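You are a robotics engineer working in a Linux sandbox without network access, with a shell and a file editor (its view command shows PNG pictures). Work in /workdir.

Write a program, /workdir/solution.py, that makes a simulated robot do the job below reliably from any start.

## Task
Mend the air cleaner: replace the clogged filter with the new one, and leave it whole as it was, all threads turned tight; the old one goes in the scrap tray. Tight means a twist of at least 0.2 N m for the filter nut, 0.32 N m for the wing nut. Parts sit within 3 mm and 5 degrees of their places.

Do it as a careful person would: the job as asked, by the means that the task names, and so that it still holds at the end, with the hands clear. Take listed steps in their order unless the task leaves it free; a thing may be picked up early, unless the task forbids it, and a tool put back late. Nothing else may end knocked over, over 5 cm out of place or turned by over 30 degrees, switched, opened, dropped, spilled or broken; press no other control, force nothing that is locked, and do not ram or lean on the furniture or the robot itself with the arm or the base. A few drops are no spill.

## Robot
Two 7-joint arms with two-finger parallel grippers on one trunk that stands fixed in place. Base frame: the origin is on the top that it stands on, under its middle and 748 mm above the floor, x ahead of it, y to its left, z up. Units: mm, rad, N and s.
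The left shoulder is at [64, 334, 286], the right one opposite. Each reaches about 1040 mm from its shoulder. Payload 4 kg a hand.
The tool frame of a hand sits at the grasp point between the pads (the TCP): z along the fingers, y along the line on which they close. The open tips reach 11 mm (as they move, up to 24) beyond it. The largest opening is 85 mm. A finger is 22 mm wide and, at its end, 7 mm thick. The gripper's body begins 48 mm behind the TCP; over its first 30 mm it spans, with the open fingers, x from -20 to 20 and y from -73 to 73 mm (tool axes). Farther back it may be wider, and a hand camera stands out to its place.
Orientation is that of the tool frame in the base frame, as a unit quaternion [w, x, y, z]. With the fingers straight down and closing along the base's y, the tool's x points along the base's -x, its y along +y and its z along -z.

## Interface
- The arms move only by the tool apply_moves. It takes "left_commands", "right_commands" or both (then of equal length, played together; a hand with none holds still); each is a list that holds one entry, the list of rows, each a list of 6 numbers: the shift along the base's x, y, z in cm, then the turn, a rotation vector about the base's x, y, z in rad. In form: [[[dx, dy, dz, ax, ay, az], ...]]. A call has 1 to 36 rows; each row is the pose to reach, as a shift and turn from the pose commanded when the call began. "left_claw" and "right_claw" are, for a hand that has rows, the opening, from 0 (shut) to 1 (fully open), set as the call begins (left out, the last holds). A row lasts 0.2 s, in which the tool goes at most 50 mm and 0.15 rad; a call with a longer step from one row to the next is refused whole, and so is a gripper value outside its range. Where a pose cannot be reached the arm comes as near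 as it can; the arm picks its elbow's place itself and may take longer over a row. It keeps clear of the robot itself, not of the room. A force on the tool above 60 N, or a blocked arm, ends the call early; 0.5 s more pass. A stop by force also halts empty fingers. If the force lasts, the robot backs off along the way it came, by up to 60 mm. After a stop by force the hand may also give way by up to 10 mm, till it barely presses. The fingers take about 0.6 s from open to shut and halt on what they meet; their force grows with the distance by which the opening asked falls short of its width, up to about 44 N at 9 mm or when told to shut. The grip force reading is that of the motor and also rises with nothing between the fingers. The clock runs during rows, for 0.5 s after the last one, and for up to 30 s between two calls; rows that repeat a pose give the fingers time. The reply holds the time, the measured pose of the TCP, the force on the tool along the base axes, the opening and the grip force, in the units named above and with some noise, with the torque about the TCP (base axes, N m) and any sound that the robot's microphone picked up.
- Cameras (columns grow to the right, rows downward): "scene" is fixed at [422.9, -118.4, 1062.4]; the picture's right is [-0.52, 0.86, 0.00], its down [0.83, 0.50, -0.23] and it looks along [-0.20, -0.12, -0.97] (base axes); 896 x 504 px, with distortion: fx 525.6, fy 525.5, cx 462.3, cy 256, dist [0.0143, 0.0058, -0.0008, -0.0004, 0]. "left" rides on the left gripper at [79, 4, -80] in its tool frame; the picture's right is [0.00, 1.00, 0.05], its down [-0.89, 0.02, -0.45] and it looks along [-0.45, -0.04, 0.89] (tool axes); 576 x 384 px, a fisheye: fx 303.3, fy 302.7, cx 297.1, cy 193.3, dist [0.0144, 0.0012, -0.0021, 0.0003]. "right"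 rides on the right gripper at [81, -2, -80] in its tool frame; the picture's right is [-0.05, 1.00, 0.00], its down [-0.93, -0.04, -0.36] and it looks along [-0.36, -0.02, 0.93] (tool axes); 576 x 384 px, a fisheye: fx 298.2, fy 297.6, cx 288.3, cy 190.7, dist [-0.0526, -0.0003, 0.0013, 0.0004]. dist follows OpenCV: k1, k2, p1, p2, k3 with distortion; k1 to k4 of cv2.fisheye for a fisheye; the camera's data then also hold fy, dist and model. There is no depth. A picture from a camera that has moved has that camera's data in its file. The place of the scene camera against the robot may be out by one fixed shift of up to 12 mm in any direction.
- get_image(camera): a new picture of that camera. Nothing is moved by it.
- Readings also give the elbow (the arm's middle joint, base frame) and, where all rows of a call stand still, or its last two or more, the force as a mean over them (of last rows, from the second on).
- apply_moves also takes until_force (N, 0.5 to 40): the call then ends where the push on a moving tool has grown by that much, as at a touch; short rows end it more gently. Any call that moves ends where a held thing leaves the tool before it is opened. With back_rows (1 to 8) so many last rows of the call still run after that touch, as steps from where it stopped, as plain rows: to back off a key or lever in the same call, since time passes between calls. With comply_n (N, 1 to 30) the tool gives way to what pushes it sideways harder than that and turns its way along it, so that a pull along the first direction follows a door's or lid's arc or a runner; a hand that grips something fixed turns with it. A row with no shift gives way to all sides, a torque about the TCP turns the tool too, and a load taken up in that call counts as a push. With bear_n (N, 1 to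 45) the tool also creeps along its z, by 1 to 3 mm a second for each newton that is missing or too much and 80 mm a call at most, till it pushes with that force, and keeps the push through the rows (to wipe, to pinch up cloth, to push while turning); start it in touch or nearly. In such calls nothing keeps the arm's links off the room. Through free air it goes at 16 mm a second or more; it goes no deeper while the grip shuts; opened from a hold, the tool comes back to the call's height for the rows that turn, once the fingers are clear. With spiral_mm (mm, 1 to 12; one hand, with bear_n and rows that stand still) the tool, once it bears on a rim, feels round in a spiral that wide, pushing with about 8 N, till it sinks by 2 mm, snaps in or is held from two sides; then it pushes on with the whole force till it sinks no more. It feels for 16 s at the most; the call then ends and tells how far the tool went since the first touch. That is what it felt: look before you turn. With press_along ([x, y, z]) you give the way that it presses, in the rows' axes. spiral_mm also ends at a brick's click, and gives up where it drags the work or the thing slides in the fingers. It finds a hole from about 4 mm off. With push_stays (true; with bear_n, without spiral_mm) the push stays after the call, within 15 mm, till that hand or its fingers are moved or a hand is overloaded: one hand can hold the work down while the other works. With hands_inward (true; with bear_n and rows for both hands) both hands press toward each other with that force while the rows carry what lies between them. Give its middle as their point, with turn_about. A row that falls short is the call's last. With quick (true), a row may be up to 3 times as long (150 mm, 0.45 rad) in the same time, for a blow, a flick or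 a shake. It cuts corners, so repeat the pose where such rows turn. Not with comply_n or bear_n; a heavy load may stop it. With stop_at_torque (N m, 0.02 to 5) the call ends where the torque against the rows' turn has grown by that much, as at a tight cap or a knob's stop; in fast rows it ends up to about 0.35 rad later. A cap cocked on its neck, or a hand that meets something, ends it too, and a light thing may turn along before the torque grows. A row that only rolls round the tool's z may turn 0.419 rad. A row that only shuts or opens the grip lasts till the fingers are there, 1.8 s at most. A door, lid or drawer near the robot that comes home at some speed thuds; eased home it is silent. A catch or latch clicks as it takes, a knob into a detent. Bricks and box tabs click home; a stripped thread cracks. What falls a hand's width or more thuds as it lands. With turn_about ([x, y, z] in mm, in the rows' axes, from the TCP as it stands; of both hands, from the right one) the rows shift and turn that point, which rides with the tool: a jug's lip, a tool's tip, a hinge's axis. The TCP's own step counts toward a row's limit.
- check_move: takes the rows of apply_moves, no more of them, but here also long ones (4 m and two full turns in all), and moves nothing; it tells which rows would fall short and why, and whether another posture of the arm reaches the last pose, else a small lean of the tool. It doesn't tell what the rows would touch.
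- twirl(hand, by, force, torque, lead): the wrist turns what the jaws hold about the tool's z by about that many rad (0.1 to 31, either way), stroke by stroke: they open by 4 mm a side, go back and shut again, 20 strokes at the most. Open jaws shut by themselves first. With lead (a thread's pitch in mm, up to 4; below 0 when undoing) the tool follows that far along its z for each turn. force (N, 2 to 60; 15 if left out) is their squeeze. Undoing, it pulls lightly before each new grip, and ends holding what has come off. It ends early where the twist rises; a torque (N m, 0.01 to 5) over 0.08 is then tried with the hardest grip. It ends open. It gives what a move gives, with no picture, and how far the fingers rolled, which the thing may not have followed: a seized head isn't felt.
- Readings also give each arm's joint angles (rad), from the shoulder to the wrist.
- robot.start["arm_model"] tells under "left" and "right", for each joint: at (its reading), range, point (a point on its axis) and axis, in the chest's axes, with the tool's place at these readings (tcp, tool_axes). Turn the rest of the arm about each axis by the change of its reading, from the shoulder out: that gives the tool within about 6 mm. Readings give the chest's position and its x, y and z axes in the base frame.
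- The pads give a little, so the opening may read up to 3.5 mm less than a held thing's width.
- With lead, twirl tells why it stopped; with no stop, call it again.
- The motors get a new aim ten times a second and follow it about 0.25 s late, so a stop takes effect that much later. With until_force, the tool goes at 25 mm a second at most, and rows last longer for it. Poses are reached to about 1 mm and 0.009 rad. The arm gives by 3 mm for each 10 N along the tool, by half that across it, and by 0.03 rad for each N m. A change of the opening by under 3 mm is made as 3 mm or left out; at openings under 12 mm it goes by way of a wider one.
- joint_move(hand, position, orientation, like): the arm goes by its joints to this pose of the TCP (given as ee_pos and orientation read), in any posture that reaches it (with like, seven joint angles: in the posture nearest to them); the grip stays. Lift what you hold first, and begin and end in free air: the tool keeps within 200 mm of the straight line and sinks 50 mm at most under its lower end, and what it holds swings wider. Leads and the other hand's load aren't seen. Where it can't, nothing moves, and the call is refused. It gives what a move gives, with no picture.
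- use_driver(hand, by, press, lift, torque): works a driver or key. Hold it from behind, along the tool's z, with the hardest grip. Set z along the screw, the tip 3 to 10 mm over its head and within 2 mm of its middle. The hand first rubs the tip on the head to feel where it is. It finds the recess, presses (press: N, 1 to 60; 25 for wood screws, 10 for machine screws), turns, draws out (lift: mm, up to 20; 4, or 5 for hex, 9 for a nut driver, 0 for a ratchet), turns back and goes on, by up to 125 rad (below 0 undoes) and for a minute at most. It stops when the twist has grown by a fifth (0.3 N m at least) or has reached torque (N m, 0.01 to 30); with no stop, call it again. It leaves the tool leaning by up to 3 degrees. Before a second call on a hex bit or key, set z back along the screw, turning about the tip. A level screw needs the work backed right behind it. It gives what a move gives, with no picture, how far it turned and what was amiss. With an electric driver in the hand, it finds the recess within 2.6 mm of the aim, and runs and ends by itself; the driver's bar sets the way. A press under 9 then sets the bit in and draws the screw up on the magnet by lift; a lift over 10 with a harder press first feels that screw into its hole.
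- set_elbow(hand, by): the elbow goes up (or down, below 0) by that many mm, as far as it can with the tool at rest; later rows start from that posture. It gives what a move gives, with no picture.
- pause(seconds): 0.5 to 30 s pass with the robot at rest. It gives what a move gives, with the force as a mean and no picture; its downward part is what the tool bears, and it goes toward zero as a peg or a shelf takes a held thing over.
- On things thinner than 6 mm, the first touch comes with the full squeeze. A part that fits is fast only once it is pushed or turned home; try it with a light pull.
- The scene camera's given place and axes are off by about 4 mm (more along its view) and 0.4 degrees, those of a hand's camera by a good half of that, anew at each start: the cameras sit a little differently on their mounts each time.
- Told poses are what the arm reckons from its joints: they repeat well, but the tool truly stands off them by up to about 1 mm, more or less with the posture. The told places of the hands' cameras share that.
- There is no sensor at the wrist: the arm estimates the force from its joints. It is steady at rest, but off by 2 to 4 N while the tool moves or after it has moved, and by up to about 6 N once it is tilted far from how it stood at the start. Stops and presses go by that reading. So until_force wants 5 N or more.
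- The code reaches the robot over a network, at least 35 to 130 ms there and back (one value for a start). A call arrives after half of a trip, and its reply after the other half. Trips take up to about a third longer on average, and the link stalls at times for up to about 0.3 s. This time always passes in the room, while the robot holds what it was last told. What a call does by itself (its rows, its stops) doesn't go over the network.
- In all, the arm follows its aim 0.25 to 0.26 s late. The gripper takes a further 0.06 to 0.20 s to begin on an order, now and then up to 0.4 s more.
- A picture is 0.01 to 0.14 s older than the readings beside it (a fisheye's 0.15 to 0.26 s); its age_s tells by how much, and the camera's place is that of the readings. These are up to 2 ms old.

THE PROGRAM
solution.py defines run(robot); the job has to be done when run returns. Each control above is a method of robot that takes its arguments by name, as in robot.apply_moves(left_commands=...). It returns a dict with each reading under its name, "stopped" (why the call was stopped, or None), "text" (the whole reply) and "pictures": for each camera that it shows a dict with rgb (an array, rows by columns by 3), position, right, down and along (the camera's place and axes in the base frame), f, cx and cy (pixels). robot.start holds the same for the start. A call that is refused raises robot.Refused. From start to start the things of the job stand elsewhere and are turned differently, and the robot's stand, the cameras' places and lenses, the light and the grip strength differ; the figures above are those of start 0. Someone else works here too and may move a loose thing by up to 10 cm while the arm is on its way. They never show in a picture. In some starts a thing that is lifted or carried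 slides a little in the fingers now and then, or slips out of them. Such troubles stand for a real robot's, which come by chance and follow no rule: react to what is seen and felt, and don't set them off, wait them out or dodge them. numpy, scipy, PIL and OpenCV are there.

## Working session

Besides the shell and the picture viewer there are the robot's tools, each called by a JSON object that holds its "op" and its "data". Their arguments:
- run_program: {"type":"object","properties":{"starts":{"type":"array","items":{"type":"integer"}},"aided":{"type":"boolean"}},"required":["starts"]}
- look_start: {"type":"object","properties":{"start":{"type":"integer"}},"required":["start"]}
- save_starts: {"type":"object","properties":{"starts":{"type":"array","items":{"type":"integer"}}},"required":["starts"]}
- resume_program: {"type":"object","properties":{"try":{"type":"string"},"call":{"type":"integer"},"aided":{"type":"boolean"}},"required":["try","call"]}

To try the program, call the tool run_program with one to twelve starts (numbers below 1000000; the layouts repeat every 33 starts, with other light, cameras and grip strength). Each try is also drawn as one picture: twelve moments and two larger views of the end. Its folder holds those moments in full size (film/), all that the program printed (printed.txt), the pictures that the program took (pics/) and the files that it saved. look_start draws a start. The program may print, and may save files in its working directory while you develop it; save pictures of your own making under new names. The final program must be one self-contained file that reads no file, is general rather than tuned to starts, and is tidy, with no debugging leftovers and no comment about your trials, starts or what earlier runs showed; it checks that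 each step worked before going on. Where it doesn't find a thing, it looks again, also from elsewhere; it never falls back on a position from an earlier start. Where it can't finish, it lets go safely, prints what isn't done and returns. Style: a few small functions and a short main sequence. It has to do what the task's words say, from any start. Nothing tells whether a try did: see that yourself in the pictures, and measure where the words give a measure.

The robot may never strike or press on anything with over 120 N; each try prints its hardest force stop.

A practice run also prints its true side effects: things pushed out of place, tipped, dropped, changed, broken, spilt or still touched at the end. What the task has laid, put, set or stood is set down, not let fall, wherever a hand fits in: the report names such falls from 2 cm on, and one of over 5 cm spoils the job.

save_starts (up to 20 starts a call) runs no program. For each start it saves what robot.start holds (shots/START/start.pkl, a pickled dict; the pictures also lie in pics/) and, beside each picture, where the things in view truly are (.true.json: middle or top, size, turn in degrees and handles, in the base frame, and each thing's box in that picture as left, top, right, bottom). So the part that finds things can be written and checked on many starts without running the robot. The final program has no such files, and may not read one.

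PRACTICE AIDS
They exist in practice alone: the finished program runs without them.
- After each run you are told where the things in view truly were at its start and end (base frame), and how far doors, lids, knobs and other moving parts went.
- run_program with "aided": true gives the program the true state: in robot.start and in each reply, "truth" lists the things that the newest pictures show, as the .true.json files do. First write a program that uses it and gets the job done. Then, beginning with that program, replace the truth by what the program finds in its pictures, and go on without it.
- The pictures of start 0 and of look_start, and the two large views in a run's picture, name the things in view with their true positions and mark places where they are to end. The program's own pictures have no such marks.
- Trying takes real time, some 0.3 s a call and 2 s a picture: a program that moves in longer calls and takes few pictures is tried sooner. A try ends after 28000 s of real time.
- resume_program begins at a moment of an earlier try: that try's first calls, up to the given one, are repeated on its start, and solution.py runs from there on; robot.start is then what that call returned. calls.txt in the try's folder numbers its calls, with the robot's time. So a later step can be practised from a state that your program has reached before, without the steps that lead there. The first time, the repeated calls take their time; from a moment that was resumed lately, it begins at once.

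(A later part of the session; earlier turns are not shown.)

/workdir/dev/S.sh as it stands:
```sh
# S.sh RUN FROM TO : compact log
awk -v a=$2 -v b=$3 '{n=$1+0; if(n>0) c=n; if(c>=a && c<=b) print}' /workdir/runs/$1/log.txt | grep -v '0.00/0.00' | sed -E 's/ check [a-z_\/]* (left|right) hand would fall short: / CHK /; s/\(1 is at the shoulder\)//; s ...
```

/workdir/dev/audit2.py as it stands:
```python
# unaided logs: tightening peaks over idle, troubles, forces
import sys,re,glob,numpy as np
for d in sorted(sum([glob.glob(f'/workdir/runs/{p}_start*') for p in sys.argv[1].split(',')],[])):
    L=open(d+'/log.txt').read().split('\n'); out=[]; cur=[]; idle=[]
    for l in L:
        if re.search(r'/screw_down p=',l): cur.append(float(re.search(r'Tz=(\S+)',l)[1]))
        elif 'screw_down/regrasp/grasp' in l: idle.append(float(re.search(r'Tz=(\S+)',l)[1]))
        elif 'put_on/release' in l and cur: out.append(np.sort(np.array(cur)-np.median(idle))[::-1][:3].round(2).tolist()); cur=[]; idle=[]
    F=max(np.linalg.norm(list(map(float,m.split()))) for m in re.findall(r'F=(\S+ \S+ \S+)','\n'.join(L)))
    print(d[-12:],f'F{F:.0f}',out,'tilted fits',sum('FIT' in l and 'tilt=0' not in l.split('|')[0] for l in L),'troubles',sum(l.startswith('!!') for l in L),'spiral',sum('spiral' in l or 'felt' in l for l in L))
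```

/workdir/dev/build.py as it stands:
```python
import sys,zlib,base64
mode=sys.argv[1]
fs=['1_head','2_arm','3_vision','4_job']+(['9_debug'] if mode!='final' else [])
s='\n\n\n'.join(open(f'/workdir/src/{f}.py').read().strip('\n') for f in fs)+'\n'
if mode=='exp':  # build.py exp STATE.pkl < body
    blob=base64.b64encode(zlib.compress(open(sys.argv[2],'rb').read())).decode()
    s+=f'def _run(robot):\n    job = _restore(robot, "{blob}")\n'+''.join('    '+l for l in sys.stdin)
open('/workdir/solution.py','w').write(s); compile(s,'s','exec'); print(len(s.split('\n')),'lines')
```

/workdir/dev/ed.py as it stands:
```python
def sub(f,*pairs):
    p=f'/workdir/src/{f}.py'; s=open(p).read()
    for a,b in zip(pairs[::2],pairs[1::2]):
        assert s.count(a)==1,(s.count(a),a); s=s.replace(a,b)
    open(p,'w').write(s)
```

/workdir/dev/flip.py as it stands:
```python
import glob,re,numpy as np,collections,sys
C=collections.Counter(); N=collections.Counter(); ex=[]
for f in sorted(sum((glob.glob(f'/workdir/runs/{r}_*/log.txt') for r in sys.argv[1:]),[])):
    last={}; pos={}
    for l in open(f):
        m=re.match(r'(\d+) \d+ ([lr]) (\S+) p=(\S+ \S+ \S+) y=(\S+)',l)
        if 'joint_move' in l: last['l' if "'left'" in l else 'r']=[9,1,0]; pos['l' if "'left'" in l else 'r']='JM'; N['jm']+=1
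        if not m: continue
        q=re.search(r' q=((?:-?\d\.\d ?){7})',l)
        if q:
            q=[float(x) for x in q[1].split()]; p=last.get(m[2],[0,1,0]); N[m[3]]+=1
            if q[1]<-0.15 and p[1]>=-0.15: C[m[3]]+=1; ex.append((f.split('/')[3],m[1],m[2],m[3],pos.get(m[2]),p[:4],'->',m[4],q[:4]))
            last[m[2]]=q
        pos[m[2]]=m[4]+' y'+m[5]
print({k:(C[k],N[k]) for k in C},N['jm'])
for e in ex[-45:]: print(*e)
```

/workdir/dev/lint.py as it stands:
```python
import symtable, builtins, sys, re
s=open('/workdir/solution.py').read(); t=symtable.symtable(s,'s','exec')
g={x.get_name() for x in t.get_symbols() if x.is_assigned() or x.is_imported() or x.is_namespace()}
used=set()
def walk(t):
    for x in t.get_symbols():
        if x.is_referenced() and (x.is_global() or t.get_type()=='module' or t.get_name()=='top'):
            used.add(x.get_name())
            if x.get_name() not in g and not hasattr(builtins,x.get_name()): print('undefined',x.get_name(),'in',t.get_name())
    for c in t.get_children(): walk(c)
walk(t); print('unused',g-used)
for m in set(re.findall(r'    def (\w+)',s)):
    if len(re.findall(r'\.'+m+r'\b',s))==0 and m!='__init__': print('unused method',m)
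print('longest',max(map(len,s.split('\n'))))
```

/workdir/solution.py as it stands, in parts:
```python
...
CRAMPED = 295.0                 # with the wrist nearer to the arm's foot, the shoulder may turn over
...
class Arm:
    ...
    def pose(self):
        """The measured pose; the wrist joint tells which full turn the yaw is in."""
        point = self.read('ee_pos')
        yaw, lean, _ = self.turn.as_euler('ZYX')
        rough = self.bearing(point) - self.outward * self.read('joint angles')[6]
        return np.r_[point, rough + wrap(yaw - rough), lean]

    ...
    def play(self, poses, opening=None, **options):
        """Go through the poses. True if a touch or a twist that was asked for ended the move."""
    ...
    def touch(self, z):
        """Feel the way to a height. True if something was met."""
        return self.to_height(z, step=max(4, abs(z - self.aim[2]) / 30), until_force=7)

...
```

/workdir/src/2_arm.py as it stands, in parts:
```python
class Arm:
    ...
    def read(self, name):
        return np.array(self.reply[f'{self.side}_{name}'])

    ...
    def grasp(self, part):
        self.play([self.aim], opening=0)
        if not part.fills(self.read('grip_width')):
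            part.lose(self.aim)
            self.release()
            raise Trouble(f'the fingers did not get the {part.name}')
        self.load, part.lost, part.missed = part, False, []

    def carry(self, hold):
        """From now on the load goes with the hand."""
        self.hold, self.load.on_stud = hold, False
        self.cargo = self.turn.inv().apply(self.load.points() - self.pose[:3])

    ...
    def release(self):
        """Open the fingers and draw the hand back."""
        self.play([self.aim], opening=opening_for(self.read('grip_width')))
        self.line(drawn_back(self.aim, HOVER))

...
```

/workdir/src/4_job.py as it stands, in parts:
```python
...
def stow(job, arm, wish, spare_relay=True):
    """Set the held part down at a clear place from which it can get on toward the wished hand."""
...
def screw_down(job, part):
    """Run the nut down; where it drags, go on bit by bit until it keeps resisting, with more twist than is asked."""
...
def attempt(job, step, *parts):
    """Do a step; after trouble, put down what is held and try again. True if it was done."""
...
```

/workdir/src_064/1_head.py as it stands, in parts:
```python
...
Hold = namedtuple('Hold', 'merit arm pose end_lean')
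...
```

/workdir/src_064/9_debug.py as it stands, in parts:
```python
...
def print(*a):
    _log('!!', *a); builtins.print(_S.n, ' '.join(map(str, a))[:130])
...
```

```bash
cd /workdir; L(){ awk -v a=$2 -v b=$3 '{n=$1+0; if(n>0) c=n; if(c>=a && c<=b) print}' runs/$1/log.txt | grep -v '0.00/0.00' | sed 's/ head pan.*//; s/ Tz=[-0-9.]*//' | cut -c1-${4:-210}; }; L 066_start550 264 330; echo; L 066_start551 420 500 | grep -v 'look p='
```

```text
266 544 r pick/approach/travel p=101.3 97.3 199.1 y=0.76 F=-0 1 -1 w=85.3 q=1.3 0.4 -0.3 1.7 0.1 1.0 -0.8
267 546 r pick/approach/travel p=101.2 97.1 104.7 y=1.48 F=-2 0 0 w=85.3 q=1.2 0.6 -0.4 1.8 0.3 0.8 -0.3
268 547 r pick/approach/touch p=101.2 97.0 105.0 y=1.48 F=-1 0 -0 w=85.3
269 548 r approach/look_closely/look p=101.2 97.1 105.0 y=1.48 F=-1 0 -0 w=85.3
270 FIT new filter x1 0.71/1.04 at 99 94 25 yaw=0 tilt=0 1s 
271 550 r put_on/pick/align p=101.2 97.0 104.9 y=1.48 F=-1 0 0 w=71.3
272 551 r put_on/pick/align p=98.6 94.4 104.7 y=1.48 F=-1 2 -1 w=71.3
273 554 r put_on/pick/touch p=98.6 93.8 57.3 y=1.48 F=-1 -0 -0 w=71.3
274 556 r put_on/pick/grasp p=98.5 94.4 57.9 y=1.48 F=-1 -1 -2 w=51.9
276 560 r stow/set_down/travel p=180.0 -59.2 85.2 y=0.96 F=2 0 -0 w=51.9 q=1.0 0.4 -0.2 2.3 0.2 0.5 -0.4
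277 564 r stow/set_down/touch p=180.0 -59.1 47.9 y=0.95 F=-1 -0 0 w=49.9
!! put_on: the new filter found no footing
279 570 r stow/set_down/travel p=239.8 270.6 164.5 y=1.28 F=-0 -1 -3 w=49.9 q=1.1 0.9 -0.3 0.9 0.3 1.3 -0.1
280 577 r stow/set_down/touch p=239.4 270.8 47.9 y=1.28 F=1 0 -2 w=49.9
!! put_on: the new filter found no footing
281 check set_down/travel/count_reachable right hand would fall short: row 14.. (row 14: the arm would meet the other arm; short by 8.0 mm and 0.0 rad; another posture of the arm reaches the l
282 check set_down/travel/count_reachable right hand would fall short: row 15.. (row 15: the arm would meet the other arm; short by 9.0 mm and 0.0 rad; another posture of the arm reaches the l
283 check set_down/travel/count_reachable right hand would fall short: row 16.. (row 16: the arm would meet the other arm; short by 12.0 mm and 0.0 rad; another posture of the arm reaches the 
284 check set_down/travel/count_reachable right hand would fall short: row 15.. (row 15: the arm would meet the other arm; short by 9.0 mm and 0.0 rad; another posture of the arm reaches the l
286 582 r stow/set_down/travel p=134.4 135.9 86.1 y=1.41 F=1 1 -2 w=49.9 q=1.2 0.7 -0.4 1.7 0.3 0.8 -0.3
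287 584 r stow/set_down/touch p=134.6 135.4 47.3 y=1.41 F=-0 0 -1 w=49.9
!! put_on: the new filter found no footing
289 593 r stow/set_down/travel p=364.3 -321.4 383.3 y=0.03 F=1 2 0 w=49.9 q=0.3 -0.0 0.2 1.6 0.0 1.5 0.0
290 598 r stow/set_down/travel p=299.6 -629.8 84.1 y=-0.90 F=-0 3 1 w=49.9 q=-0.5 0.6 0.6 2.0 -0.5 0.7 0.5
291 601 r stow/set_down/touch p=300.3 -630.1 47.8 y=-0.90 F=1 -2 0 w=49.9
!! put_on: the new filter found no footing
293 607 r stow/set_down/travel p=180.7 -720.4 144.8 y=-0.67 F=-0 0 -1 w=49.9 q=-0.8 0.5 0.6 1.9 -0.3 0.9 0.9
294 612 r stow/set_down/touch p=180.3 -719.8 47.6 y=-0.67 F=-2 1 -1 w=49.9
!! put_on: the new filter found no footing
296 617 r stow/set_down/travel p=360.2 -539.4 85.1 y=-0.61 F=-1 -3 -1 w=49.9 q=-0.2 0.5 0.5 2.1 -0.4 0.6 0.4
297 620 r stow/set_down/touch p=360.1 -539.9 48.1 y=-0.61 F=-1 -0 0 w=49.9
!! put_on: the new filter found no footing
298 621 r free_hands/touch p=360.5 -540.5 42.1 y=-0.61 F=-1 -0 0 w=49.9 TOUCH
299 622 r free_hands/release p=360.2 -539.8 42.2 y=-0.61 F=1 -1 -1 w=76.0
300 624 r free_hands/release p=360.7 -540.1 87.3 y=-0.61 F=0 -1 -2 w=76.0
302 626 r look_round/overlook/travel p=340.0 -584.9 239.8 y=0.00 F=-1 0 -2 w=76.0 q=-0.3 0.2 0.5 1.8 -0.1 1.1 0.9
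303 627 r look_round/overlook/look p=340.1 -584.8 239.7 y=0.00 F=-1 0 -2 w=85.3
306 629 r look_round/overlook/travel p=339.3 -494.2 240.2 y=0.00 F=2 -2 -1 w=85.3 q=-0.2 0.1 0.4 2.0 -0.1 1.1 0.6
307 630 r look_round/overlook/look p=339.7 -494.9 239.9 y=0.00 F=2 -2 -1 w=85.3
308 FIT new filter x2 0.85/0.98 at 363 -540 25 yaw=0 tilt=0 1s 
310 635 r pick/approach/travel p=361.5 -536.8 102.0 y=-1.41 l=-0.20 F=-0 -0 -1 w=85.3 q=-0.0 0.4 0.6 2.2 -0.2 0.4 -0.7
311 636 r pick/approach/touch p=361.6 -537.0 102.6 y=-1.41 l=-0.20 F=-0 -0 -1 w=85.3
312 636 r approach/look_closely/look p=361.6 -537.0 102.6 y=-1.41 l=-0.20 F=-0 -0 -1 w=85.3
313 FIT new filter x1 0.75/0.85 at 361 -540 25 yaw=0 tilt=0 1s 
314 638 r put_on/pick/align p=361.6 -537.0 102.6 y=-1.41 l=-0.20 F=-0 -0 -1 w=71.3
315 639 r put_on/pick/align p=361.6 -537.0 102.6 y=-1.41 l=-0.20 F=-0 -0 -1 w=71.3
316 642 r put_on/pick/touch p=360.8 -536.6 57.4 y=-1.41 l=-0.20 F=0 0 -1 w=71.3
317 644 r put_on/pick/grasp p=360.7 -536.6 57.5 y=-1.41 l=-0.20 F=0 0 -0 w=51.9
319 656 r stow/set_down/travel p=334.1 -471.4 155.2 y=2.56 l=-0.20 F=2 -1 -1 w=51.9 q=-1.1 0.5 -0.8 2.0 0.3 1.0 2.7
320 662 r stow/set_down/travel p=197.5 -136.9 90.6 y=2.57 l=-0.20 F=-0 0 0 w=51.9 q=0.1 0.4 -0.8 2.4 0.3 0.4 1.5
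321 664 r stow/set_down/touch p=198.1 -137.4 57.2 y=2.56 l=-0.20 F=-1 1 -1 w=51.9 TOUCH
322 666 r stow/set_down/release p=198.3 -137.1 57.2 y=2.56 l=-0.20 F=-1 1 -1 w=78.0
323 667 r stow/set_down/release p=205.8 -141.7 101.4 y=2.56 l=-0.20 F=0 0 -2 w=78.0
324 668 r set_down/look_closely/look p=205.8 -141.7 101.3 y=2.56 l=-0.20 F=0 0 -1 w=84.7
325 FIT new filter x1 0.75/1.23 at 196 -135 25 yaw=0 tilt=0 1s 
326 check park/travel/count_reachable right hand would fall short: row 29 (row 29: joint 6.. at its end (1 is at the shoulder); short by 4.0 mm and 0.0 rad; another posture of the arm reac
328 676 r approach/park/travel p=201.3 -699.7 400.6 y=-1.20 F=0 0 -4 w=84.7 q=-1.5 0.2 -0.4 1.3 0.1 1.6 -0.1
330 684 l pick/approach/travel p=268.3 108.5 298.0 y=-0.99 F=1 0 1 w=85.3 q=-0.0 0.1 -0.8 1.9 0.0 1.3 0.1

420 check find_stroke/roll_limit/count_reachable right hand would fall short: row 15.. (row 15: the arm would meet the other arm; short by 1.0 mm and 0.122 rad; another posture of the arm reaches the
421 859 r put_on/lower_onto_stud/align p=95.2 189.5 190.3 y=0.00 F=1 -1 -2 w=44.9
422 861 r put_on/lower_onto_stud/align p=97.0 189.6 189.8 y=0.95 F=0 -2 -0 w=44.9
423 863 r put_on/lower_onto_stud/touch p=96.1 189.7 174.3 y=0.95 F=-0 2 -0 w=44.9 TOUCH
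424 868 r put_on/start_thread p=95.9 189.3 174.0 y=-1.95 F=-0 -2 2 w=44.9
425 869 r put_on/start_thread p=95.9 189.4 174.0 y=-1.95 F=-0 -1 -0 w=44.9
426 870 r put_on/start_thread/load_is_free p=95.9 189.4 174.0 y=-1.95 F=0 0 -5 w=44.9
427 871 r put_on/screw_down/align p=95.9 189.4 174.1 y=-1.95 F=0 -1 -1 w=56.3
428 872 r put_on/screw_down/align p=95.7 189.4 176.0 y=-1.95 F=2 -0 -1 w=56.3
429 876 r put_on/screw_down/regrasp p=95.0 189.1 171.1 y=0.95 F=3 0 0 w=56.3
430 878 r screw_down/regrasp/grasp p=95.6 188.9 171.8 y=0.95 F=2 0 0 w=45.5
431 881 r put_on/screw_down p=95.9 190.1 171.2 y=-1.96 F=1 3 -1 w=45.5
432 884 r put_on/screw_down/regrasp p=95.7 189.7 171.7 y=0.95 F=1 -0 -1 w=55.7
433 886 r screw_down/regrasp/grasp p=95.0 188.8 171.3 y=0.95 F=3 -3 -1 w=17.2 q=0.9 1.0 -1.2 1.4 0.9 1.4 -1.2 stopped in row 1 (right hand): the held thing left the tool; the commanded pose is now the measured 
!! put_on: the right arm stopped: stopped in row 1 (right hand): the held thing left the tool; the commanded pose is now the measured one
435 888 r take_off/reach_round/travel p=95.5 189.6 171.7 y=-0.00 l=0.04 F=1 20 -44 w=17.2 q=1.0 0.9 -1.1 1.4 0.7 1.3 -2.0
436 check find_stroke/roll_limit/count_reachable right hand would fall short: row 22.. (row 22: the arm would meet the robot's body; short by 1.0 mm and 0.07 rad; another posture of the arm reaches t
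437 check find_stroke/roll_limit/count_reachable right hand would fall short: row 22.. (row 22: the arm would meet the robot's body; short by 1.0 mm and 0.07 rad; another posture of the arm reaches t
438 check find_stroke/roll_limit/count_reachable right hand would fall short: row 22.. (row 22: the arm would meet the robot's body; short by 1.0 mm and 0.07 rad; another posture of the arm reaches t
439 check find_stroke/roll_limit/count_reachable right hand would fall short: row 12.. (row 12: the arm would meet the other arm; short by 1.0 mm and 0.14 rad; another posture of the arm reaches the 
440 check find_stroke/roll_limit/count_reachable right hand would fall short: row 12.. (row 12: the arm would meet the other arm; short by 1.0 mm and 0.105 rad; another posture of the arm reaches the
441 check find_stroke/roll_limit/count_reachable right hand would fall short: row 15.. (row 15: the arm would meet the other arm; short by 1.0 mm and 0.122 rad; another posture of the arm reaches the
442 890 r take_off/reach_round/look_at_stud p=95.5 189.6 171.7 y=-0.00 l=0.04 F=1 20 -44 w=17.2
444 FIT wing nut x1 0.60/0.76 at 92 189 152 yaw=70 tilt=0 0s 
445 894 r take_off/reach_round/align p=95.2 189.6 171.5 y=-0.00 l=0.03 F=1 -0 -0 w=56.3
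446 896 r take_off/reach_round/align p=97.8 189.2 212.0 y=-0.35 l=-0.03 F=-1 0 -1 w=56.3
447 897 r pick/take_off/reach_round p=97.4 189.0 238.8 y=-0.35 l=-0.03 F=1 0 -3 w=56.3
448 899 r take_off/reach_round/touch p=97.5 189.0 208.8 y=-0.35 l=-0.03 F=1 -1 1 w=56.3
449 900 r pick/take_off/grasp p=97.6 189.1 208.5 y=-0.35 l=-0.03 F=1 -1 1 w=0.0
450 902 r take_off/grasp/release p=97.6 189.1 208.5 y=-0.35 l=-0.03 F=1 -1 1 w=56.1
451 903 r take_off/grasp/release p=97.4 189.1 254.1 y=-0.35 l=-0.03 F=-0 -1 -2 w=56.1
!! put_on: the fingers did not get the wing nut
453 905 r look_round/overlook/travel p=201.4 143.9 292.9 y=0.01 l=-0.03 F=1 1 -2 w=56.1 q=0.7 0.7 -1.1 1.3 0.6 1.5 -1.8
457 908 r look_round/overlook/travel p=201.5 234.1 292.4 y=0.00 l=-0.03 F=1 -1 -1 w=85.1 q=1.0 0.8 -1.0 0.9 0.7 1.7 -1.7
459 FIT wing nut x2 0.52/0.58 at 92 191 152 yaw=70 tilt=0 29s 
459 FIT wing nut x2 0.63/0.70 at 96 190 158 yaw=70 tilt=-0 1s 
461 941 r take_off/reach_round/travel p=97.3 189.1 252.2 y=0.00 l=-0.04 F=3 -1 -1 w=85.1 q=1.0 0.8 -1.1 1.3 0.7 1.4 -2.0
462 check find_stroke/roll_limit/count_reachable right hand would fall short: row 22.. (row 22: the arm would meet the robot's body; short by 1.0 mm and 0.105 rad; another posture of the arm reaches 
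463 check find_stroke/roll_limit/count_reachable right hand would fall short: row 22.. (row 22: the arm would meet the robot's body; short by 1.0 mm and 0.087 rad; another posture of the arm reaches 
464 check find_stroke/roll_limit/count_reachable right hand would fall short: row 22.. (row 22: the arm would meet the robot's body; short by 1.0 mm and 0.087 rad; another posture of the arm reaches 
465 check find_stroke/roll_limit/count_reachable right hand would fall short: row 14.. (row 14: the arm would meet the other arm; short by 1.0 mm and 0.087 rad; another posture of the arm reaches the
466 check find_stroke/roll_limit/count_reachable right hand would fall short: row 15.. (row 15: the arm would meet the other arm; short by 1.0 mm and 0.087 rad; another posture of the arm reaches the
468 942 r take_off/reach_round/look_at_stud p=97.4 189.2 252.3 y=0.00 l=-0.03 F=3 -1 -2 w=85.1
470 FIT wing nut x1 0.63/0.68 at 94 190 152 yaw=70 tilt=0 0s 
471 945 r take_off/reach_round/align p=97.4 189.2 252.3 y=0.00 l=-0.03 F=3 -1 -2 w=56.1
472 946 r take_off/reach_round/align p=95.0 189.7 253.0 y=-0.35 F=2 -0 -1 w=56.1
473 948 r pick/take_off/reach_round p=95.9 189.0 197.9 y=-0.35 F=1 0 -1 w=56.1
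474 950 r take_off/reach_round/touch p=95.8 189.5 168.1 y=-0.35 F=1 1 -0 w=56.1
475 951 r pick/take_off/grasp p=96.0 189.4 167.9 y=-0.35 F=1 1 -0 w=18.5
476 953 r pick/take_off/unscrew p=95.8 189.7 168.1 y=1.07 F=1 -0 -1 w=18.5 q=0.9 1.0 -1.3 1.4 0.9 1.4 -1.1 right hand out of reach, approached as far as the arm can: row 6 (row 6: the arm would meet the other a
!! put_on: the right arm stopped: out of reach
477 955 r free_hands/release p=95.8 189.7 168.2 y=1.07 F=1 -0 -1 w=56.3
478 956 r free_hands/release p=95.9 189.1 213.4 y=1.07 F=2 1 -1 w=56.3
480 959 r take_off/reach_round/travel p=95.7 188.8 212.3 y=-0.00 F=2 1 -0 w=56.3 q=1.0 0.8 -1.1 1.4 0.7 1.4 -2.0
481 check find_stroke/roll_limit/count_reachable right hand would fall short: row 22.. (row 22: the arm would meet the robot's body; short by 1.0 mm and 0.07 rad; another posture of the arm reaches t
482 check find_stroke/roll_limit/count_reachable right hand would fall short: row 22.. (row 22: the arm would meet the robot's body; short by 1.0 mm and 0.07 rad; another posture of the arm reaches t
483 check find_stroke/roll_limit/count_reachable right hand would fall short: row 22.. (row 22: the arm would meet the robot's body; short by 1.0 mm and 0.07 rad; another posture of the arm reaches t
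484 check find_stroke/roll_limit/count_reachable right hand would fall short: row 12.. (row 12: the arm would meet the other arm; short by 1.0 mm and 0.14 rad; another posture of the arm reaches the 
485 check find_stroke/roll_limit/count_reachable right hand would fall short: row 12.. (row 12: the arm would meet the other arm; short by 1.0 mm and 0.122 rad; another posture of the arm reaches the
486 check find_stroke/roll_limit/count_reachable right hand would fall short: row 15.. (row 15: the arm would meet the other arm; short by 1.0 mm and 0.122 rad; another posture of the arm reaches the
487 960 r take_off/reach_round/look_at_stud p=95.9 188.8 212.3 y=0.00 F=2 2 -0 w=56.3
489 FIT wing nut x1 0.66/0.82 at 93 189 152 yaw=151 tilt=0 0s 
490 963 r take_off/reach_round/align p=95.9 188.8 212.3 y=0.00 F=2 2 -0 w=56.3
491 965 r take_off/reach_round/align p=95.9 189.7 212.7 y=0.95 F=2 0 0 w=56.3
492 966 r pick/take_off/reach_round p=95.8 189.3 198.1 y=0.94 F=2 0 -1 w=56.3
493 968 r take_off/reach_round/touch p=95.9 190.0 168.4 y=0.94 F=1 0 -0 w=56.3
494 970 r pick/take_off/grasp p=96.0 189.7 168.3 y=0.94 F=1 -1 0 w=18.0
495 971 r pick/take_off/unscrew p=95.9 189.7 168.3 y=0.94 F=1 -1 1 w=18.0
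496 971 r take_off/unscrew/load_is_free p=95.9 189.7 168.3 y=0.94 F=0 1 -10 w=18.0
497 975 r take_off/unscrew/regrasp p=95.6 189.7 168.4 y=-1.96 F=2 -0 -2 w=56.3
498 977 r unscrew/regrasp/grasp p=95.8 189.6 168.3 y=-1.96 F=2 -0 -2 w=18.0
499 980 r pick/take_off/unscrew p=95.9 189.7 168.7 y=0.95 F=0 -1 -1 w=18.0
500 981 r take_off/unscrew/load_is_free p=95.9 189.7 168.7 y=0.95 F=0 2 -11 w=18.0
```

```bash
cd /workdir; python dev/flip.py 066 | grep -v "survey/travel None" | cut -c1-200; python dev/audit2.py 066
```

```text
{'survey/travel': (19, 48), 'stow/set_down/travel': (1, 66), 'overlook/park/travel': (1, 14), 'pick/approach/travel': (1, 94)} 3
066_start550 129 l stow/set_down/travel 56.4 -129.0 243.4 y-0.00 [2.0, 0.5, 0.7, 1.6] -> 361.3 320.3 332.8 [1.7, -0.3, 1.3, 1.8]
066_start550 210 l overlook/park/travel 180.3 45.9 66.3 y-0.97 [1.4, 0.4, 0.3, 2.3] -> 200.0 700.2 400.3 [1.0, -0.4, 1.9, 1.4]
066_start550 453 l pick/approach/travel 55.9 -129.3 167.6 y-0.87 [1.3, 0.5, -0.3, 1.6] -> 359.3 345.5 253.2 [1.7, -0.2, 1.7, 2.0]
066_start546 F10 [[0.82, 0.8, 0.68], [0.9, 0.76, 0.64]] tilted fits 1 troubles 0 spiral 0
066_start547 F11 [[0.8, 0.68, 0.52], [0.76, 0.69, 0.65]] tilted fits 1 troubles 0 spiral 0
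066_start548 F13 [[0.64, 0.53, 0.52], [0.86, 0.61, 0.6]] tilted fits 3 troubles 1 spiral 0
066_start549 F13 [[0.78, 0.73, 0.65], [0.7, 0.64, 0.62]] tilted fits 0 troubles 0 spiral 0
066_start550 F11 [[0.56, 0.41, 0.39], [0.8, 0.75, 0.74]] tilted fits 0 troubles 6 spiral 0
066_start551 F48 [[1.07, 0.62, 0.6], [0.88, 0.86, 0.76]] tilted fits 2 troubles 3 spiral 0
066_start552 F12 [[0.58, 0.5, 0.47], [0.91, 0.67, 0.57]] tilted fits 0 troubles 0 spiral 0
066_start553 F20 [[0.82, 0.7, 0.64], [0.75, 0.57, 0.54]] tilted fits 0 troubles 0 spiral 0
066_start554 F12 [[0.44, 0.4, 0.38], [0.97, 0.82, 0.59]] tilted fits 0 troubles 0 spiral 0
066_start555 F10 [[0.81, 0.72, 0.56], [1.01, 0.71, 0.51]] tilted fits 0 troubles 0 spiral 0
066_start556 F9 [[0.78, 0.76, 0.71], [0.9, 0.78, 0.74]] tilted fits 0 troubles 0 spiral 0
066_start577 F10 [[1.06, 0.6, 0.52], [0.77, 0.73, 0.64]] tilted fits 0 troubles 0 spiral 0
```

```bash
cd /workdir/dev; grep -n "radius = " ../src/2_arm.py; grep -n "def grasp" -A8 ../src/2_arm.py; grep -n "arm.touch(pose\[2\] -\|arm.touch(seated" ../src/4_job.py; ls ../runs | tail -3
```

```text
100:        radius = min(*norm(ends[:, :2] - self.foot, axis=1), max(CRAMPED + 10, pose[2]))  # wider when high up
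124:    def grasp(self, part):
125-        self.play([self.aim], opening=0)
126-        if not part.fills(self.read('grip_width')):
127-            part.lose(self.aim)
128-            self.release()
129-            raise Trouble(f'the fingers did not get the {part.name}')
130-        self.load, part.lost, part.missed = part, False, []
131-
132-    def carry(self, hold):
468:    if not arm.touch(pose[2] - 10) or arm.aim[2] > pose[2] + 20:
528:    arm.touch(seated - 6)
066_start555
066_start556
066_start577
```

```bash
cd /workdir/dev; python - <<'E'
from ed import sub
sub('2_arm',
"""        radius = min(*norm(ends[:, :2] - self.foot, axis=1), max(CRAMPED + 10, pose[2]))  # wider when high up
""","""        berth = max(CRAMPED + 10, pose[2])  # wider when high up
        radius = np.minimum(np.linspace(*norm(ends[:, :2] - self.foot, axis=1), 22), berth)
""",
"""        self.play([self.aim], opening=0)
        if not part.fills""",
'''        """Shut the fingers; whatever ends their move, their opening tells whether they hold the part."""
        with suppress(Trouble):
            self.play([self.aim], opening=0)
        if not part.fills''')
sub('4_job',
"arm.touch(pose[2] - 10)","arm.touch(pose[2] - 30)",
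"arm.touch(seated - 6)","arm.touch(seated - 12)",
'''"""Lower the held part by touch, let go, and see that it is there."""''',
'''"""Lower the held part by touch, as it may have slid in the fingers; let go, and see that it is there."""''')
E
cd ..; python dev/build.py final; python dev/lint.py; cp solution.py final_067.py; python dev/build.py debug
```

```text
1219 lines
unused {'run'}
longest 120
1283 lines
```

{"op": "run_program", "data": {"starts": [541,550,551,557,558,559,560,561,562,563,564,565]}}

```text
start 541: the program ran to its end; ended at 979 s after 477 calls; force stops 0; side effects: none; picture: runs/067_start541/film.png
truly, at the start (base frame, mm): new filter middle [160.0, -202.0, 25.0], turned 81.0 degrees; filter cover middle [165.0, 140.0, 89.0], turned 86.0 degrees; wing nut middle [165.0, 140.0, 145.0], turned 122.0 degrees; cleaner scrap top [262.0, 389.0, 1.0], turned 61.0 degrees; scrap tray middle [262.0, 389.0, 15.0], turned 61.0 degrees
truly, at the end (base frame, mm): new filter middle [165.0, 140.0, 72.0], turned -116.0 degrees; filter cover middle [166.0, 141.0, 89.0], turned 85.0 degrees; wing nut middle [165.0, 140.0, 144.0], turned -158.0 degrees; clogged filter middle [262.0, 391.0, 30.0], turned -61.0 degrees
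END cpu 56

start 550: the program ran to its end; ended at 1130 s after 574 calls; force stops 0; side effects: none; picture: runs/067_start550/film.png
truly, at the start (base frame, mm): new filter middle [99.0, 94.0, 26.0], turned -2.0 degrees; filter cover middle [56.0, -129.0, 87.0], turned -88.0 degrees; wing nut middle [56.0, -129.0, 140.0], turned -88.0 degrees; cleaner scrap top [221.0, -405.0, 1.0], turned -57.0 degrees; leaflet middle [345.0, -46.0, 139.0], turned -86.0 degrees; scrap tray middle [221.0, -405.0, 14.0], turned -57.0 degrees
truly, at the end (base frame, mm): filter cover middle [56.0, -129.0, 87.0], turned -88.0 degrees; wing nut middle [56.0, -129.0, 140.0], turned -30.0 degrees; clogged filter middle [222.0, -404.0, 30.0], turned -64.0 degrees; cleaner scrap top [220.0, -405.0, 1.0], turned -57.0 degrees
248 scrap: the clogged filter slipped out of the hand
END cpu 84

start 551: the program ran to its end; ended at 981 s after 502 calls; force stops 0; side effects: none; picture: runs/067_start551/film.png
truly, at the start (base frame, mm): new filter middle [78.0, 553.0, 27.0], turned -137.0 degrees; filter cover middle [96.0, 189.0, 94.0], turned -85.0 degrees; wing nut middle [96.0, 189.0, 152.0], turned -85.0 degrees; cleaner scrap top [254.0, -70.0, 1.0], turned -65.0 degrees; scrap tray middle [254.0, -70.0, 15.0], turned -65.0 degrees; leaflet middle [371.0, 324.0, 130.0], turned -68.0 degrees
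truly, at the end (base frame, mm): new filter middle [95.0, 189.0, 76.0], turned -12.0 degrees; filter cover middle [95.0, 190.0, 94.0], turned -85.0 degrees; filter nut middle [96.0, 189.0, 115.0], turned 53.0 degrees; wing nut middle [96.0, 189.0, 152.0], turned -81.0 degrees; clogged filter middle [254.0, -69.0, 31.0], turned -31.0 degrees
END cpu 46

start 557: the program ran to its end; ended at 885 s after 467 calls; force stops 0; side effects: none; picture: runs/067_start557/film.png
truly, at the start (base frame, mm): new filter middle [244.0, 318.0, 24.0], turned -145.0 degrees; filter cover middle [138.0, 44.0, 92.0], turned -91.0 degrees; wing nut middle [138.0, 44.0, 154.0], turned 179.0 degrees; cleaner scrap top [200.0, -271.0, -4.0], turned -82.0 degrees; leaflet middle [467.0, 67.0, 124.0], turned -93.0 degrees; scrap tray middle [200.0, -271.0, 10.0], turned -82.0 degrees
truly, at the end (base frame, mm): new filter middle [138.0, 43.0, 74.0], turned 140.0 degrees; filter cover middle [138.0, 44.0, 92.0], turned -92.0 degrees; filter nut middle [138.0, 44.0, 114.0], turned -16.0 degrees; wing nut middle [138.0, 44.0, 152.0], turned 25.0 degrees; clogged filter middle [195.0, -272.0, 28.0], turned -72.0 degrees; cleaner scrap top [200.0, -272.0, -4.0], turned -82.0 degrees
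END cpu 49

start 558: the program ran to its end; ended at 908 s after 461 calls; force stops 0; side effects: none; picture: runs/067_start558/film.png
truly, at the start (base frame, mm): new filter middle [80.0, 150.0, 21.0], turned 84.0 degrees; filter cover middle [155.0, -66.0, 84.0], turned -85.0 degrees; wing nut middle [155.0, -66.0, 140.0], turned -85.0 degrees; cleaner scrap top [239.0, -375.0, -5.0], turned -132.0 degrees; leaflet middle [470.0, -79.0, 134.0], turned -101.0 degrees; scrap tray middle [239.0, -375.0, 9.0], turned -132.0 degrees
truly, at the end (base frame, mm): filter cover middle [154.0, -66.0, 84.0], turned -82.0 degrees; wing nut middle [155.0, -66.0, 140.0], turned 14.0 degrees; clogged filter middle [238.0, -375.0, 25.0], turned -81.0 degrees; cleaner scrap top [239.0, -375.0, -5.0], turned -132.0 degrees
END cpu 46

start 559: the program ran to its end; ended at 961 s after 515 calls; force stops 0; side effects: none; picture: runs/067_start559/film.png
truly, at the start (base frame, mm): new filter middle [257.0, 183.0, 25.0], turned 119.0 degrees; filter cover middle [126.0, 166.0, 96.0], turned -95.0 degrees; wing nut middle [126.0, 166.0, 159.0], turned 79.0 degrees; cleaner scrap top [165.0, -73.0, -3.0], turned -81.0 degrees; leaflet middle [467.0, 256.0, 124.0], turned -84.0 degrees
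truly, at the end (base frame, mm): new filter middle [125.0, 166.0, 77.0], turned 50.0 degrees; filter cover middle [127.0, 167.0, 96.0], turned -95.0 degrees; filter nut middle [126.0, 166.0, 118.0], turned 45.0 degrees; wing nut middle [126.0, 166.0, 157.0], turned 26.0 degrees; clogged filter middle [163.0, -72.0, 29.0], turned -61.0 degrees
END cpu 45

start 560: the program ran to its end; ended at 992 s after 476 calls; force stops 0; side effects: none; picture: runs/067_start560/film.png
truly, at the start (base frame, mm): new filter middle [223.0, 270.0, 31.0], turned 148.0 degrees; filter cover middle [120.0, 77.0, 100.0], turned -83.0 degrees; wing nut middle [120.0, 77.0, 161.0], turned -83.0 degrees; cleaner scrap top [167.0, -173.0, 3.0], turned -95.0 degrees; leaflet middle [448.0, 10.0, 131.0], turned -96.0 degrees
truly, at the end (base frame, mm): new filter middle [119.0, 77.0, 82.0], turned 74.0 degrees; filter cover middle [120.0, 77.0, 100.0], turned -83.0 degrees; filter nut middle [120.0, 77.0, 123.0], turned 34.0 degrees; wing nut middle [120.0, 77.0, 161.0], turned -48.0 degrees; clogged filter middle [164.0, -176.0, 35.0], turned -49.0 degrees
END cpu 46

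start 561: the program ran to its end; ended at 915 s after 488 calls; force stops 0; side effects: none; picture: runs/067_start561/film.png
truly, at the start (base frame, mm): new filter middle [157.0, -571.0, 23.0], turned 0.0 degrees; filter cover middle [83.0, -187.0, 90.0], turned 83.0 degrees; wing nut middle [83.0, -187.0, 151.0], turned -115.0 degrees; cleaner scrap top [175.0, 66.0, -4.0], turned 66.0 degrees
truly, at the end (base frame, mm): filter cover middle [82.0, -187.0, 90.0], turned 83.0 degrees; wing nut middle [83.0, -187.0, 149.0], turned -118.0 degrees; clogged filter middle [172.0, 67.0, 27.0], turned 38.0 degrees; cleaner scrap top [175.0, 66.0, -4.0], turned 66.0 degrees
END cpu 48

start 562: the program ran to its end; ended at 857 s after 433 calls; force stops 0; side effects: none; picture: runs/067_start562/film.png
truly, at the start (base frame, mm): new filter middle [97.0, 201.0, 23.0], turned -169.0 degrees; filter cover middle [137.0, -159.0, 84.0], turned -90.0 degrees; wing nut middle [137.0, -159.0, 138.0], turned -163.0 degrees; cleaner scrap top [304.0, -396.0, -1.0], turned -90.0 degrees; leaflet middle [476.0, -56.0, 135.0], turned -81.0 degrees; scrap tray middle [304.0, -396.0, 11.0], turned -90.0 degrees
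truly, at the end (base frame, mm): filter cover middle [137.0, -160.0, 84.0], turned -90.0 degrees; wing nut middle [137.0, -159.0, 137.0], turned -3.0 degrees; clogged filter middle [305.0, -396.0, 27.0], turned 145.0 degrees; cleaner scrap top [304.0, -396.0, -1.0], turned -90.0 degrees
END cpu 47

start 563: the program ran to its end; ended at 863 s after 439 calls; force stops 0; side effects: none; picture: runs/067_start563/film.png
truly, at the start (base frame, mm): new filter middle [289.0, 252.0, 27.0], turned -98.0 degrees; filter cover middle [151.0, -49.0, 89.0], turned -95.0 degrees; wing nut middle [151.0, -49.0, 145.0], turned -162.0 degrees; cleaner scrap top [205.0, -298.0, 2.0], turned -77.0 degrees; leaflet middle [465.0, -35.0, 137.0], turned -82.0 degrees; scrap tray middle [205.0, -298.0, 15.0], turned -77.0 degrees
truly, at the end (base frame, mm): filter cover middle [152.0, -49.0, 89.0], turned -98.0 degrees; wing nut middle [151.0, -49.0, 143.0], turned 0.0 degrees; clogged filter middle [204.0, -298.0, 31.0], turned -180.0 degrees; cleaner scrap top [205.0, -299.0, 2.0], turned -77.0 degrees
END cpu 40

start 564: the program ran to its end; ended at 930 s after 504 calls; force stops 0; side effects: none; picture: runs/067_start564/film.png
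truly, at the start (base frame, mm): new filter middle [91.0, 215.0, 25.0], turned 140.0 degrees; filter cover middle [113.0, 84.0, 95.0], turned -86.0 degrees; wing nut middle [113.0, 84.0, 156.0], turned -86.0 degrees; cleaner scrap top [199.0, -166.0, -4.0], turned -77.0 degrees; leaflet middle [429.0, 115.0, 131.0], turned -88.0 degrees; scrap tray middle [199.0, -166.0, 9.0], turned -77.0 degrees
truly, at the end (base frame, mm): new filter middle [113.0, 84.0, 76.0], turned 43.0 degrees; filter cover middle [113.0, 85.0, 95.0], turned -86.0 degrees; filter nut middle [113.0, 84.0, 117.0], turned 36.0 degrees; wing nut middle [113.0, 84.0, 156.0], turned -74.0 degrees; clogged filter middle [200.0, -167.0, 28.0], turned -43.0 degrees
281 put_on: the right arm has no way to where it has to go
END cpu 54

start 565: the program ran to its end; ended at 948 s after 463 calls; force stops 0; side effects: none; picture: runs/067_start565/film.png
truly, at the start (base frame, mm): new filter middle [248.0, 140.0, 27.0], turned -179.0 degrees; filter cover middle [133.0, 164.0, 90.0], turned -88.0 degrees; wing nut middle [133.0, 164.0, 145.0], turned -86.0 degrees; cleaner scrap top [107.0, -168.0, 3.0], turned -89.0 degrees; leaflet middle [469.0, 124.0, 123.0], turned -76.0 degrees
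truly, at the end (base frame, mm): new filter middle [133.0, 164.0, 73.0], turned 147.0 degrees; filter cover middle [133.0, 165.0, 90.0], turned -89.0 degrees; filter nut middle [133.0, 164.0, 110.0], turned 26.0 degrees; wing nut middle [133.0, 164.0, 144.0], turned -84.0 degrees; clogged filter middle [105.0, -168.0, 32.0], turned -39.0 degrees; cleaner scrap top [107.0, -168.0, 3.0], turned -89.0 degrees
END cpu 50
```

```bash
cd /workdir; python dev/flip.py 067 | grep -v "survey/travel None" | cut -c1-200; python dev/audit2.py 067; grep "^==" runs/066_start551/log.txt | tail -3;  grep "^==" runs/066_start550/log.txt | sed -n 8p; N=$(grep "^==.*put_on wing" runs/066_start551/log.txt | cut -d' ' -f2); python dev/build.py exp runs/066_start551/state_$N.pkl <<'E'
part, arm = job.wing_nut, job.main
part.on_stud = True
job.stroke = (-1.95, 0.95)
arm.grasp(part)
print('held', arm.load is part, arm.read('grip_width'), arm.reply['stopped'])
screw_down(job, part)
print('tight', arm.read('ft_torque'))
arm.release()
E
```

```text
{'survey/travel': (19, 48), 'approach/park/travel': (1, 26), 'stow/set_down/travel': (1, 61), 'pick/approach/travel': (1, 96)} 3
067_start541 278 l approach/park/travel 253.1 -2.0 101.0 y-2.38 [0.8, 0.7, -0.7, 1.9] -> 200.8 699.6 400.9 [0.5, -0.3, 1.3, 1.6]
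067_start550 129 l stow/set_down/travel 56.9 -128.7 244.3 y-0.00 [2.1, 0.5, 0.8, 1.6] -> 361.5 320.3 333.3 [1.7, -0.4, 1.3, 1.8]
067_start550 441 l pick/approach/travel 56.3 -130.0 167.9 y-0.51 [1.0, 0.6, -0.9, 1.6] -> 358.9 345.0 274.3 [1.6, -0.3, 1.4, 2.0]
067_start541 F10 [[0.97, 0.79, 0.7], [0.75, 0.72, 0.6]] tilted fits 1 troubles 0 spiral 0
067_start550 F11 [[0.57, 0.51, 0.4], [0.94, 0.84, 0.52]] tilted fits 2 troubles 1 spiral 0
067_start551 F11 [[0.6, 0.58, 0.5], [0.93, 0.87, 0.72]] tilted fits 0 troubles 0 spiral 0
067_start557 F13 [[1.22, 0.7, 0.7], [1.1, 0.92, 0.65]] tilted fits 0 troubles 0 spiral 0
067_start558 F14 [[0.94, 0.69, 0.55], [0.69, 0.62, 0.6]] tilted fits 0 troubles 0 spiral 0
067_start559 F10 [[0.84, 0.66, 0.62], [0.85, 0.69, 0.66]] tilted fits 0 troubles 0 spiral 0
067_start560 F13 [[0.87, 0.58, 0.55], [1.08, 0.83, 0.58]] tilted fits 0 troubles 0 spiral 0
067_start561 F10 [[0.84, 0.75, 0.6], [0.97, 0.84, 0.5]] tilted fits 0 troubles 0 spiral 0
067_start562 F11 [[0.82, 0.73, 0.58], [0.92, 0.7, 0.64]] tilted fits 0 troubles 0 spiral 0
067_start563 F15 [[0.86, 0.76, 0.48], [0.8, 0.6, 0.59]] tilted fits 0 troubles 0 spiral 0
067_start564 F12 [[1.38, 0.53, 0.27], [1.18, 0.82, 0.76]] tilted fits 0 troubles 1 spiral 0
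067_start565 F12 [[1.03, 0.95, 0.76], [0.94, 0.81, 0.64]] tilted fits 0 troubles 0 spiral 0
== 353 put_on filter cover bench=-3.7 scale=1.027 stud=95.8 189.4 -1.95 0.95
== 374 put_on wing nut bench=-3.7 scale=1.027 stud=95.8 189.4 -1.95 0.95
== 587 withdraw bench=-3.7 scale=1.027 stud=95.8 189.4 -1.95 0.95
== 264 put_on new filter bench=-2.7 scale=0.939 stud=55.8 -129.1 -3.05 0.09
1293 lines
```

{"op": "resume_program", "data": {"try": "066_start551", "call": 432}}

```text
start 551: the program ran to its end; ended at 1024 s after 76 calls; force stops 0; side effects: none; picture: runs/068_start551/film.png
truly, at the start (base frame, mm): new filter middle [78.0, 553.0, 27.0], turned -137.0 degrees; filter cover middle [96.0, 189.0, 94.0], turned -85.0 degrees; wing nut middle [96.0, 189.0, 152.0], turned -85.0 degrees; cleaner scrap top [254.0, -70.0, 1.0], turned -65.0 degrees; scrap tray middle [254.0, -70.0, 15.0], turned -65.0 degrees; leaflet middle [371.0, 324.0, 130.0], turned -68.0 degrees
truly, at the end (base frame, mm): new filter middle [95.0, 189.0, 76.0], turned 12.0 degrees; filter cover middle [96.0, 190.0, 94.0], turned -85.0 degrees; wing nut middle [96.0, 189.0, 152.0], turned -87.0 degrees; clogged filter middle [253.0, -69.0, 31.0], turned -31.0 degrees; cleaner scrap top [254.0, -70.0, 1.0], turned -65.0 degrees; leaflet middle [371.0, 324.0, 130.0], turned -68.0 degrees; scrap tray middle [254.0, -70.0, 15.0], turned -65.0 degrees
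1 held True 17.2 stopped in row 1 (right hand): the held thing left the tool; the commanded pose is now the measured one
74 tight [ 0.48 -0.02  0.99]
END cpu 1
```

```bash
cd /workdir; python dev/build.py exp runs/066_start550/state_264.pkl <<'E'
part, arm = job.new, job.arms[1]
job.arms[0].parked = True
part.pose = np.array([99., 94, 25, 0, 0, 0])
arm.load = part
arm.reply = dict(arm.reply); real = arm.reply['right_ee_pos']
arm.reply['right_ee_pos'] = [98.5, 94.4, 57.9]
arm.carry(Hold(0, arm, np.array([98.5, 94.4, 57.9, 0.95, 0]), 0))
arm.reply['right_ee_pos'] = real
stow(job, arm, (job.main, 0), spare_relay=False)
print('stowed at', part.pose)
print('on', attempt(job, put_on, part))
E
```

```text
1296 lines
```

{"op": "resume_program", "data": {"try": "066_start550", "call": 277}}

```text
start 550: the program ran to its end; ended at 623 s after 31 calls; force stops 0; side effects: none; picture: runs/069_start550/film.png
truly, at the start (base frame, mm): new filter middle [99.0, 94.0, 26.0], turned -2.0 degrees; filter cover middle [56.0, -129.0, 87.0], turned -88.0 degrees; wing nut middle [56.0, -129.0, 140.0], turned -88.0 degrees; cleaner scrap top [221.0, -405.0, 1.0], turned -57.0 degrees; leaflet middle [345.0, -46.0, 139.0], turned -86.0 degrees; scrap tray middle [221.0, -405.0, 14.0], turned -57.0 degrees
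truly, at the end (base frame, mm): new filter middle [56.0, -129.0, 71.0], turned 18.0 degrees; filter cover middle [360.0, 345.0, 42.0], turned -81.0 degrees; filter nut middle [180.0, 46.0, 5.0], turned 21.0 degrees; wing nut middle [180.0, -209.0, 7.0], turned -52.0 degrees; clogged filter middle [221.0, -402.0, 30.0], turned -178.0 degrees; cleaner scrap top [220.0, -405.0, 1.0], turned -57.0 degrees; leaflet middle [345.0, -46.0, 139.0], turned -86.0 degrees; scrap tray middle [220.0, -405.0, 14.0], turned -57.0 degrees
7 stowed at [180.6        -58.55        25.49289853   0.           0.
   0.        ]
31 on True
END cpu 4
```

```bash
cd /workdir; python dev/build.py final; python dev/lint.py; cmp solution.py final_067.py && echo same; cp -r src src_067; grep -n -i "open(\|pickle\|truth\|debug\|_log\|TEST" solution.py
```

```text
1219 lines
unused {'run'}
longest 120
same
```

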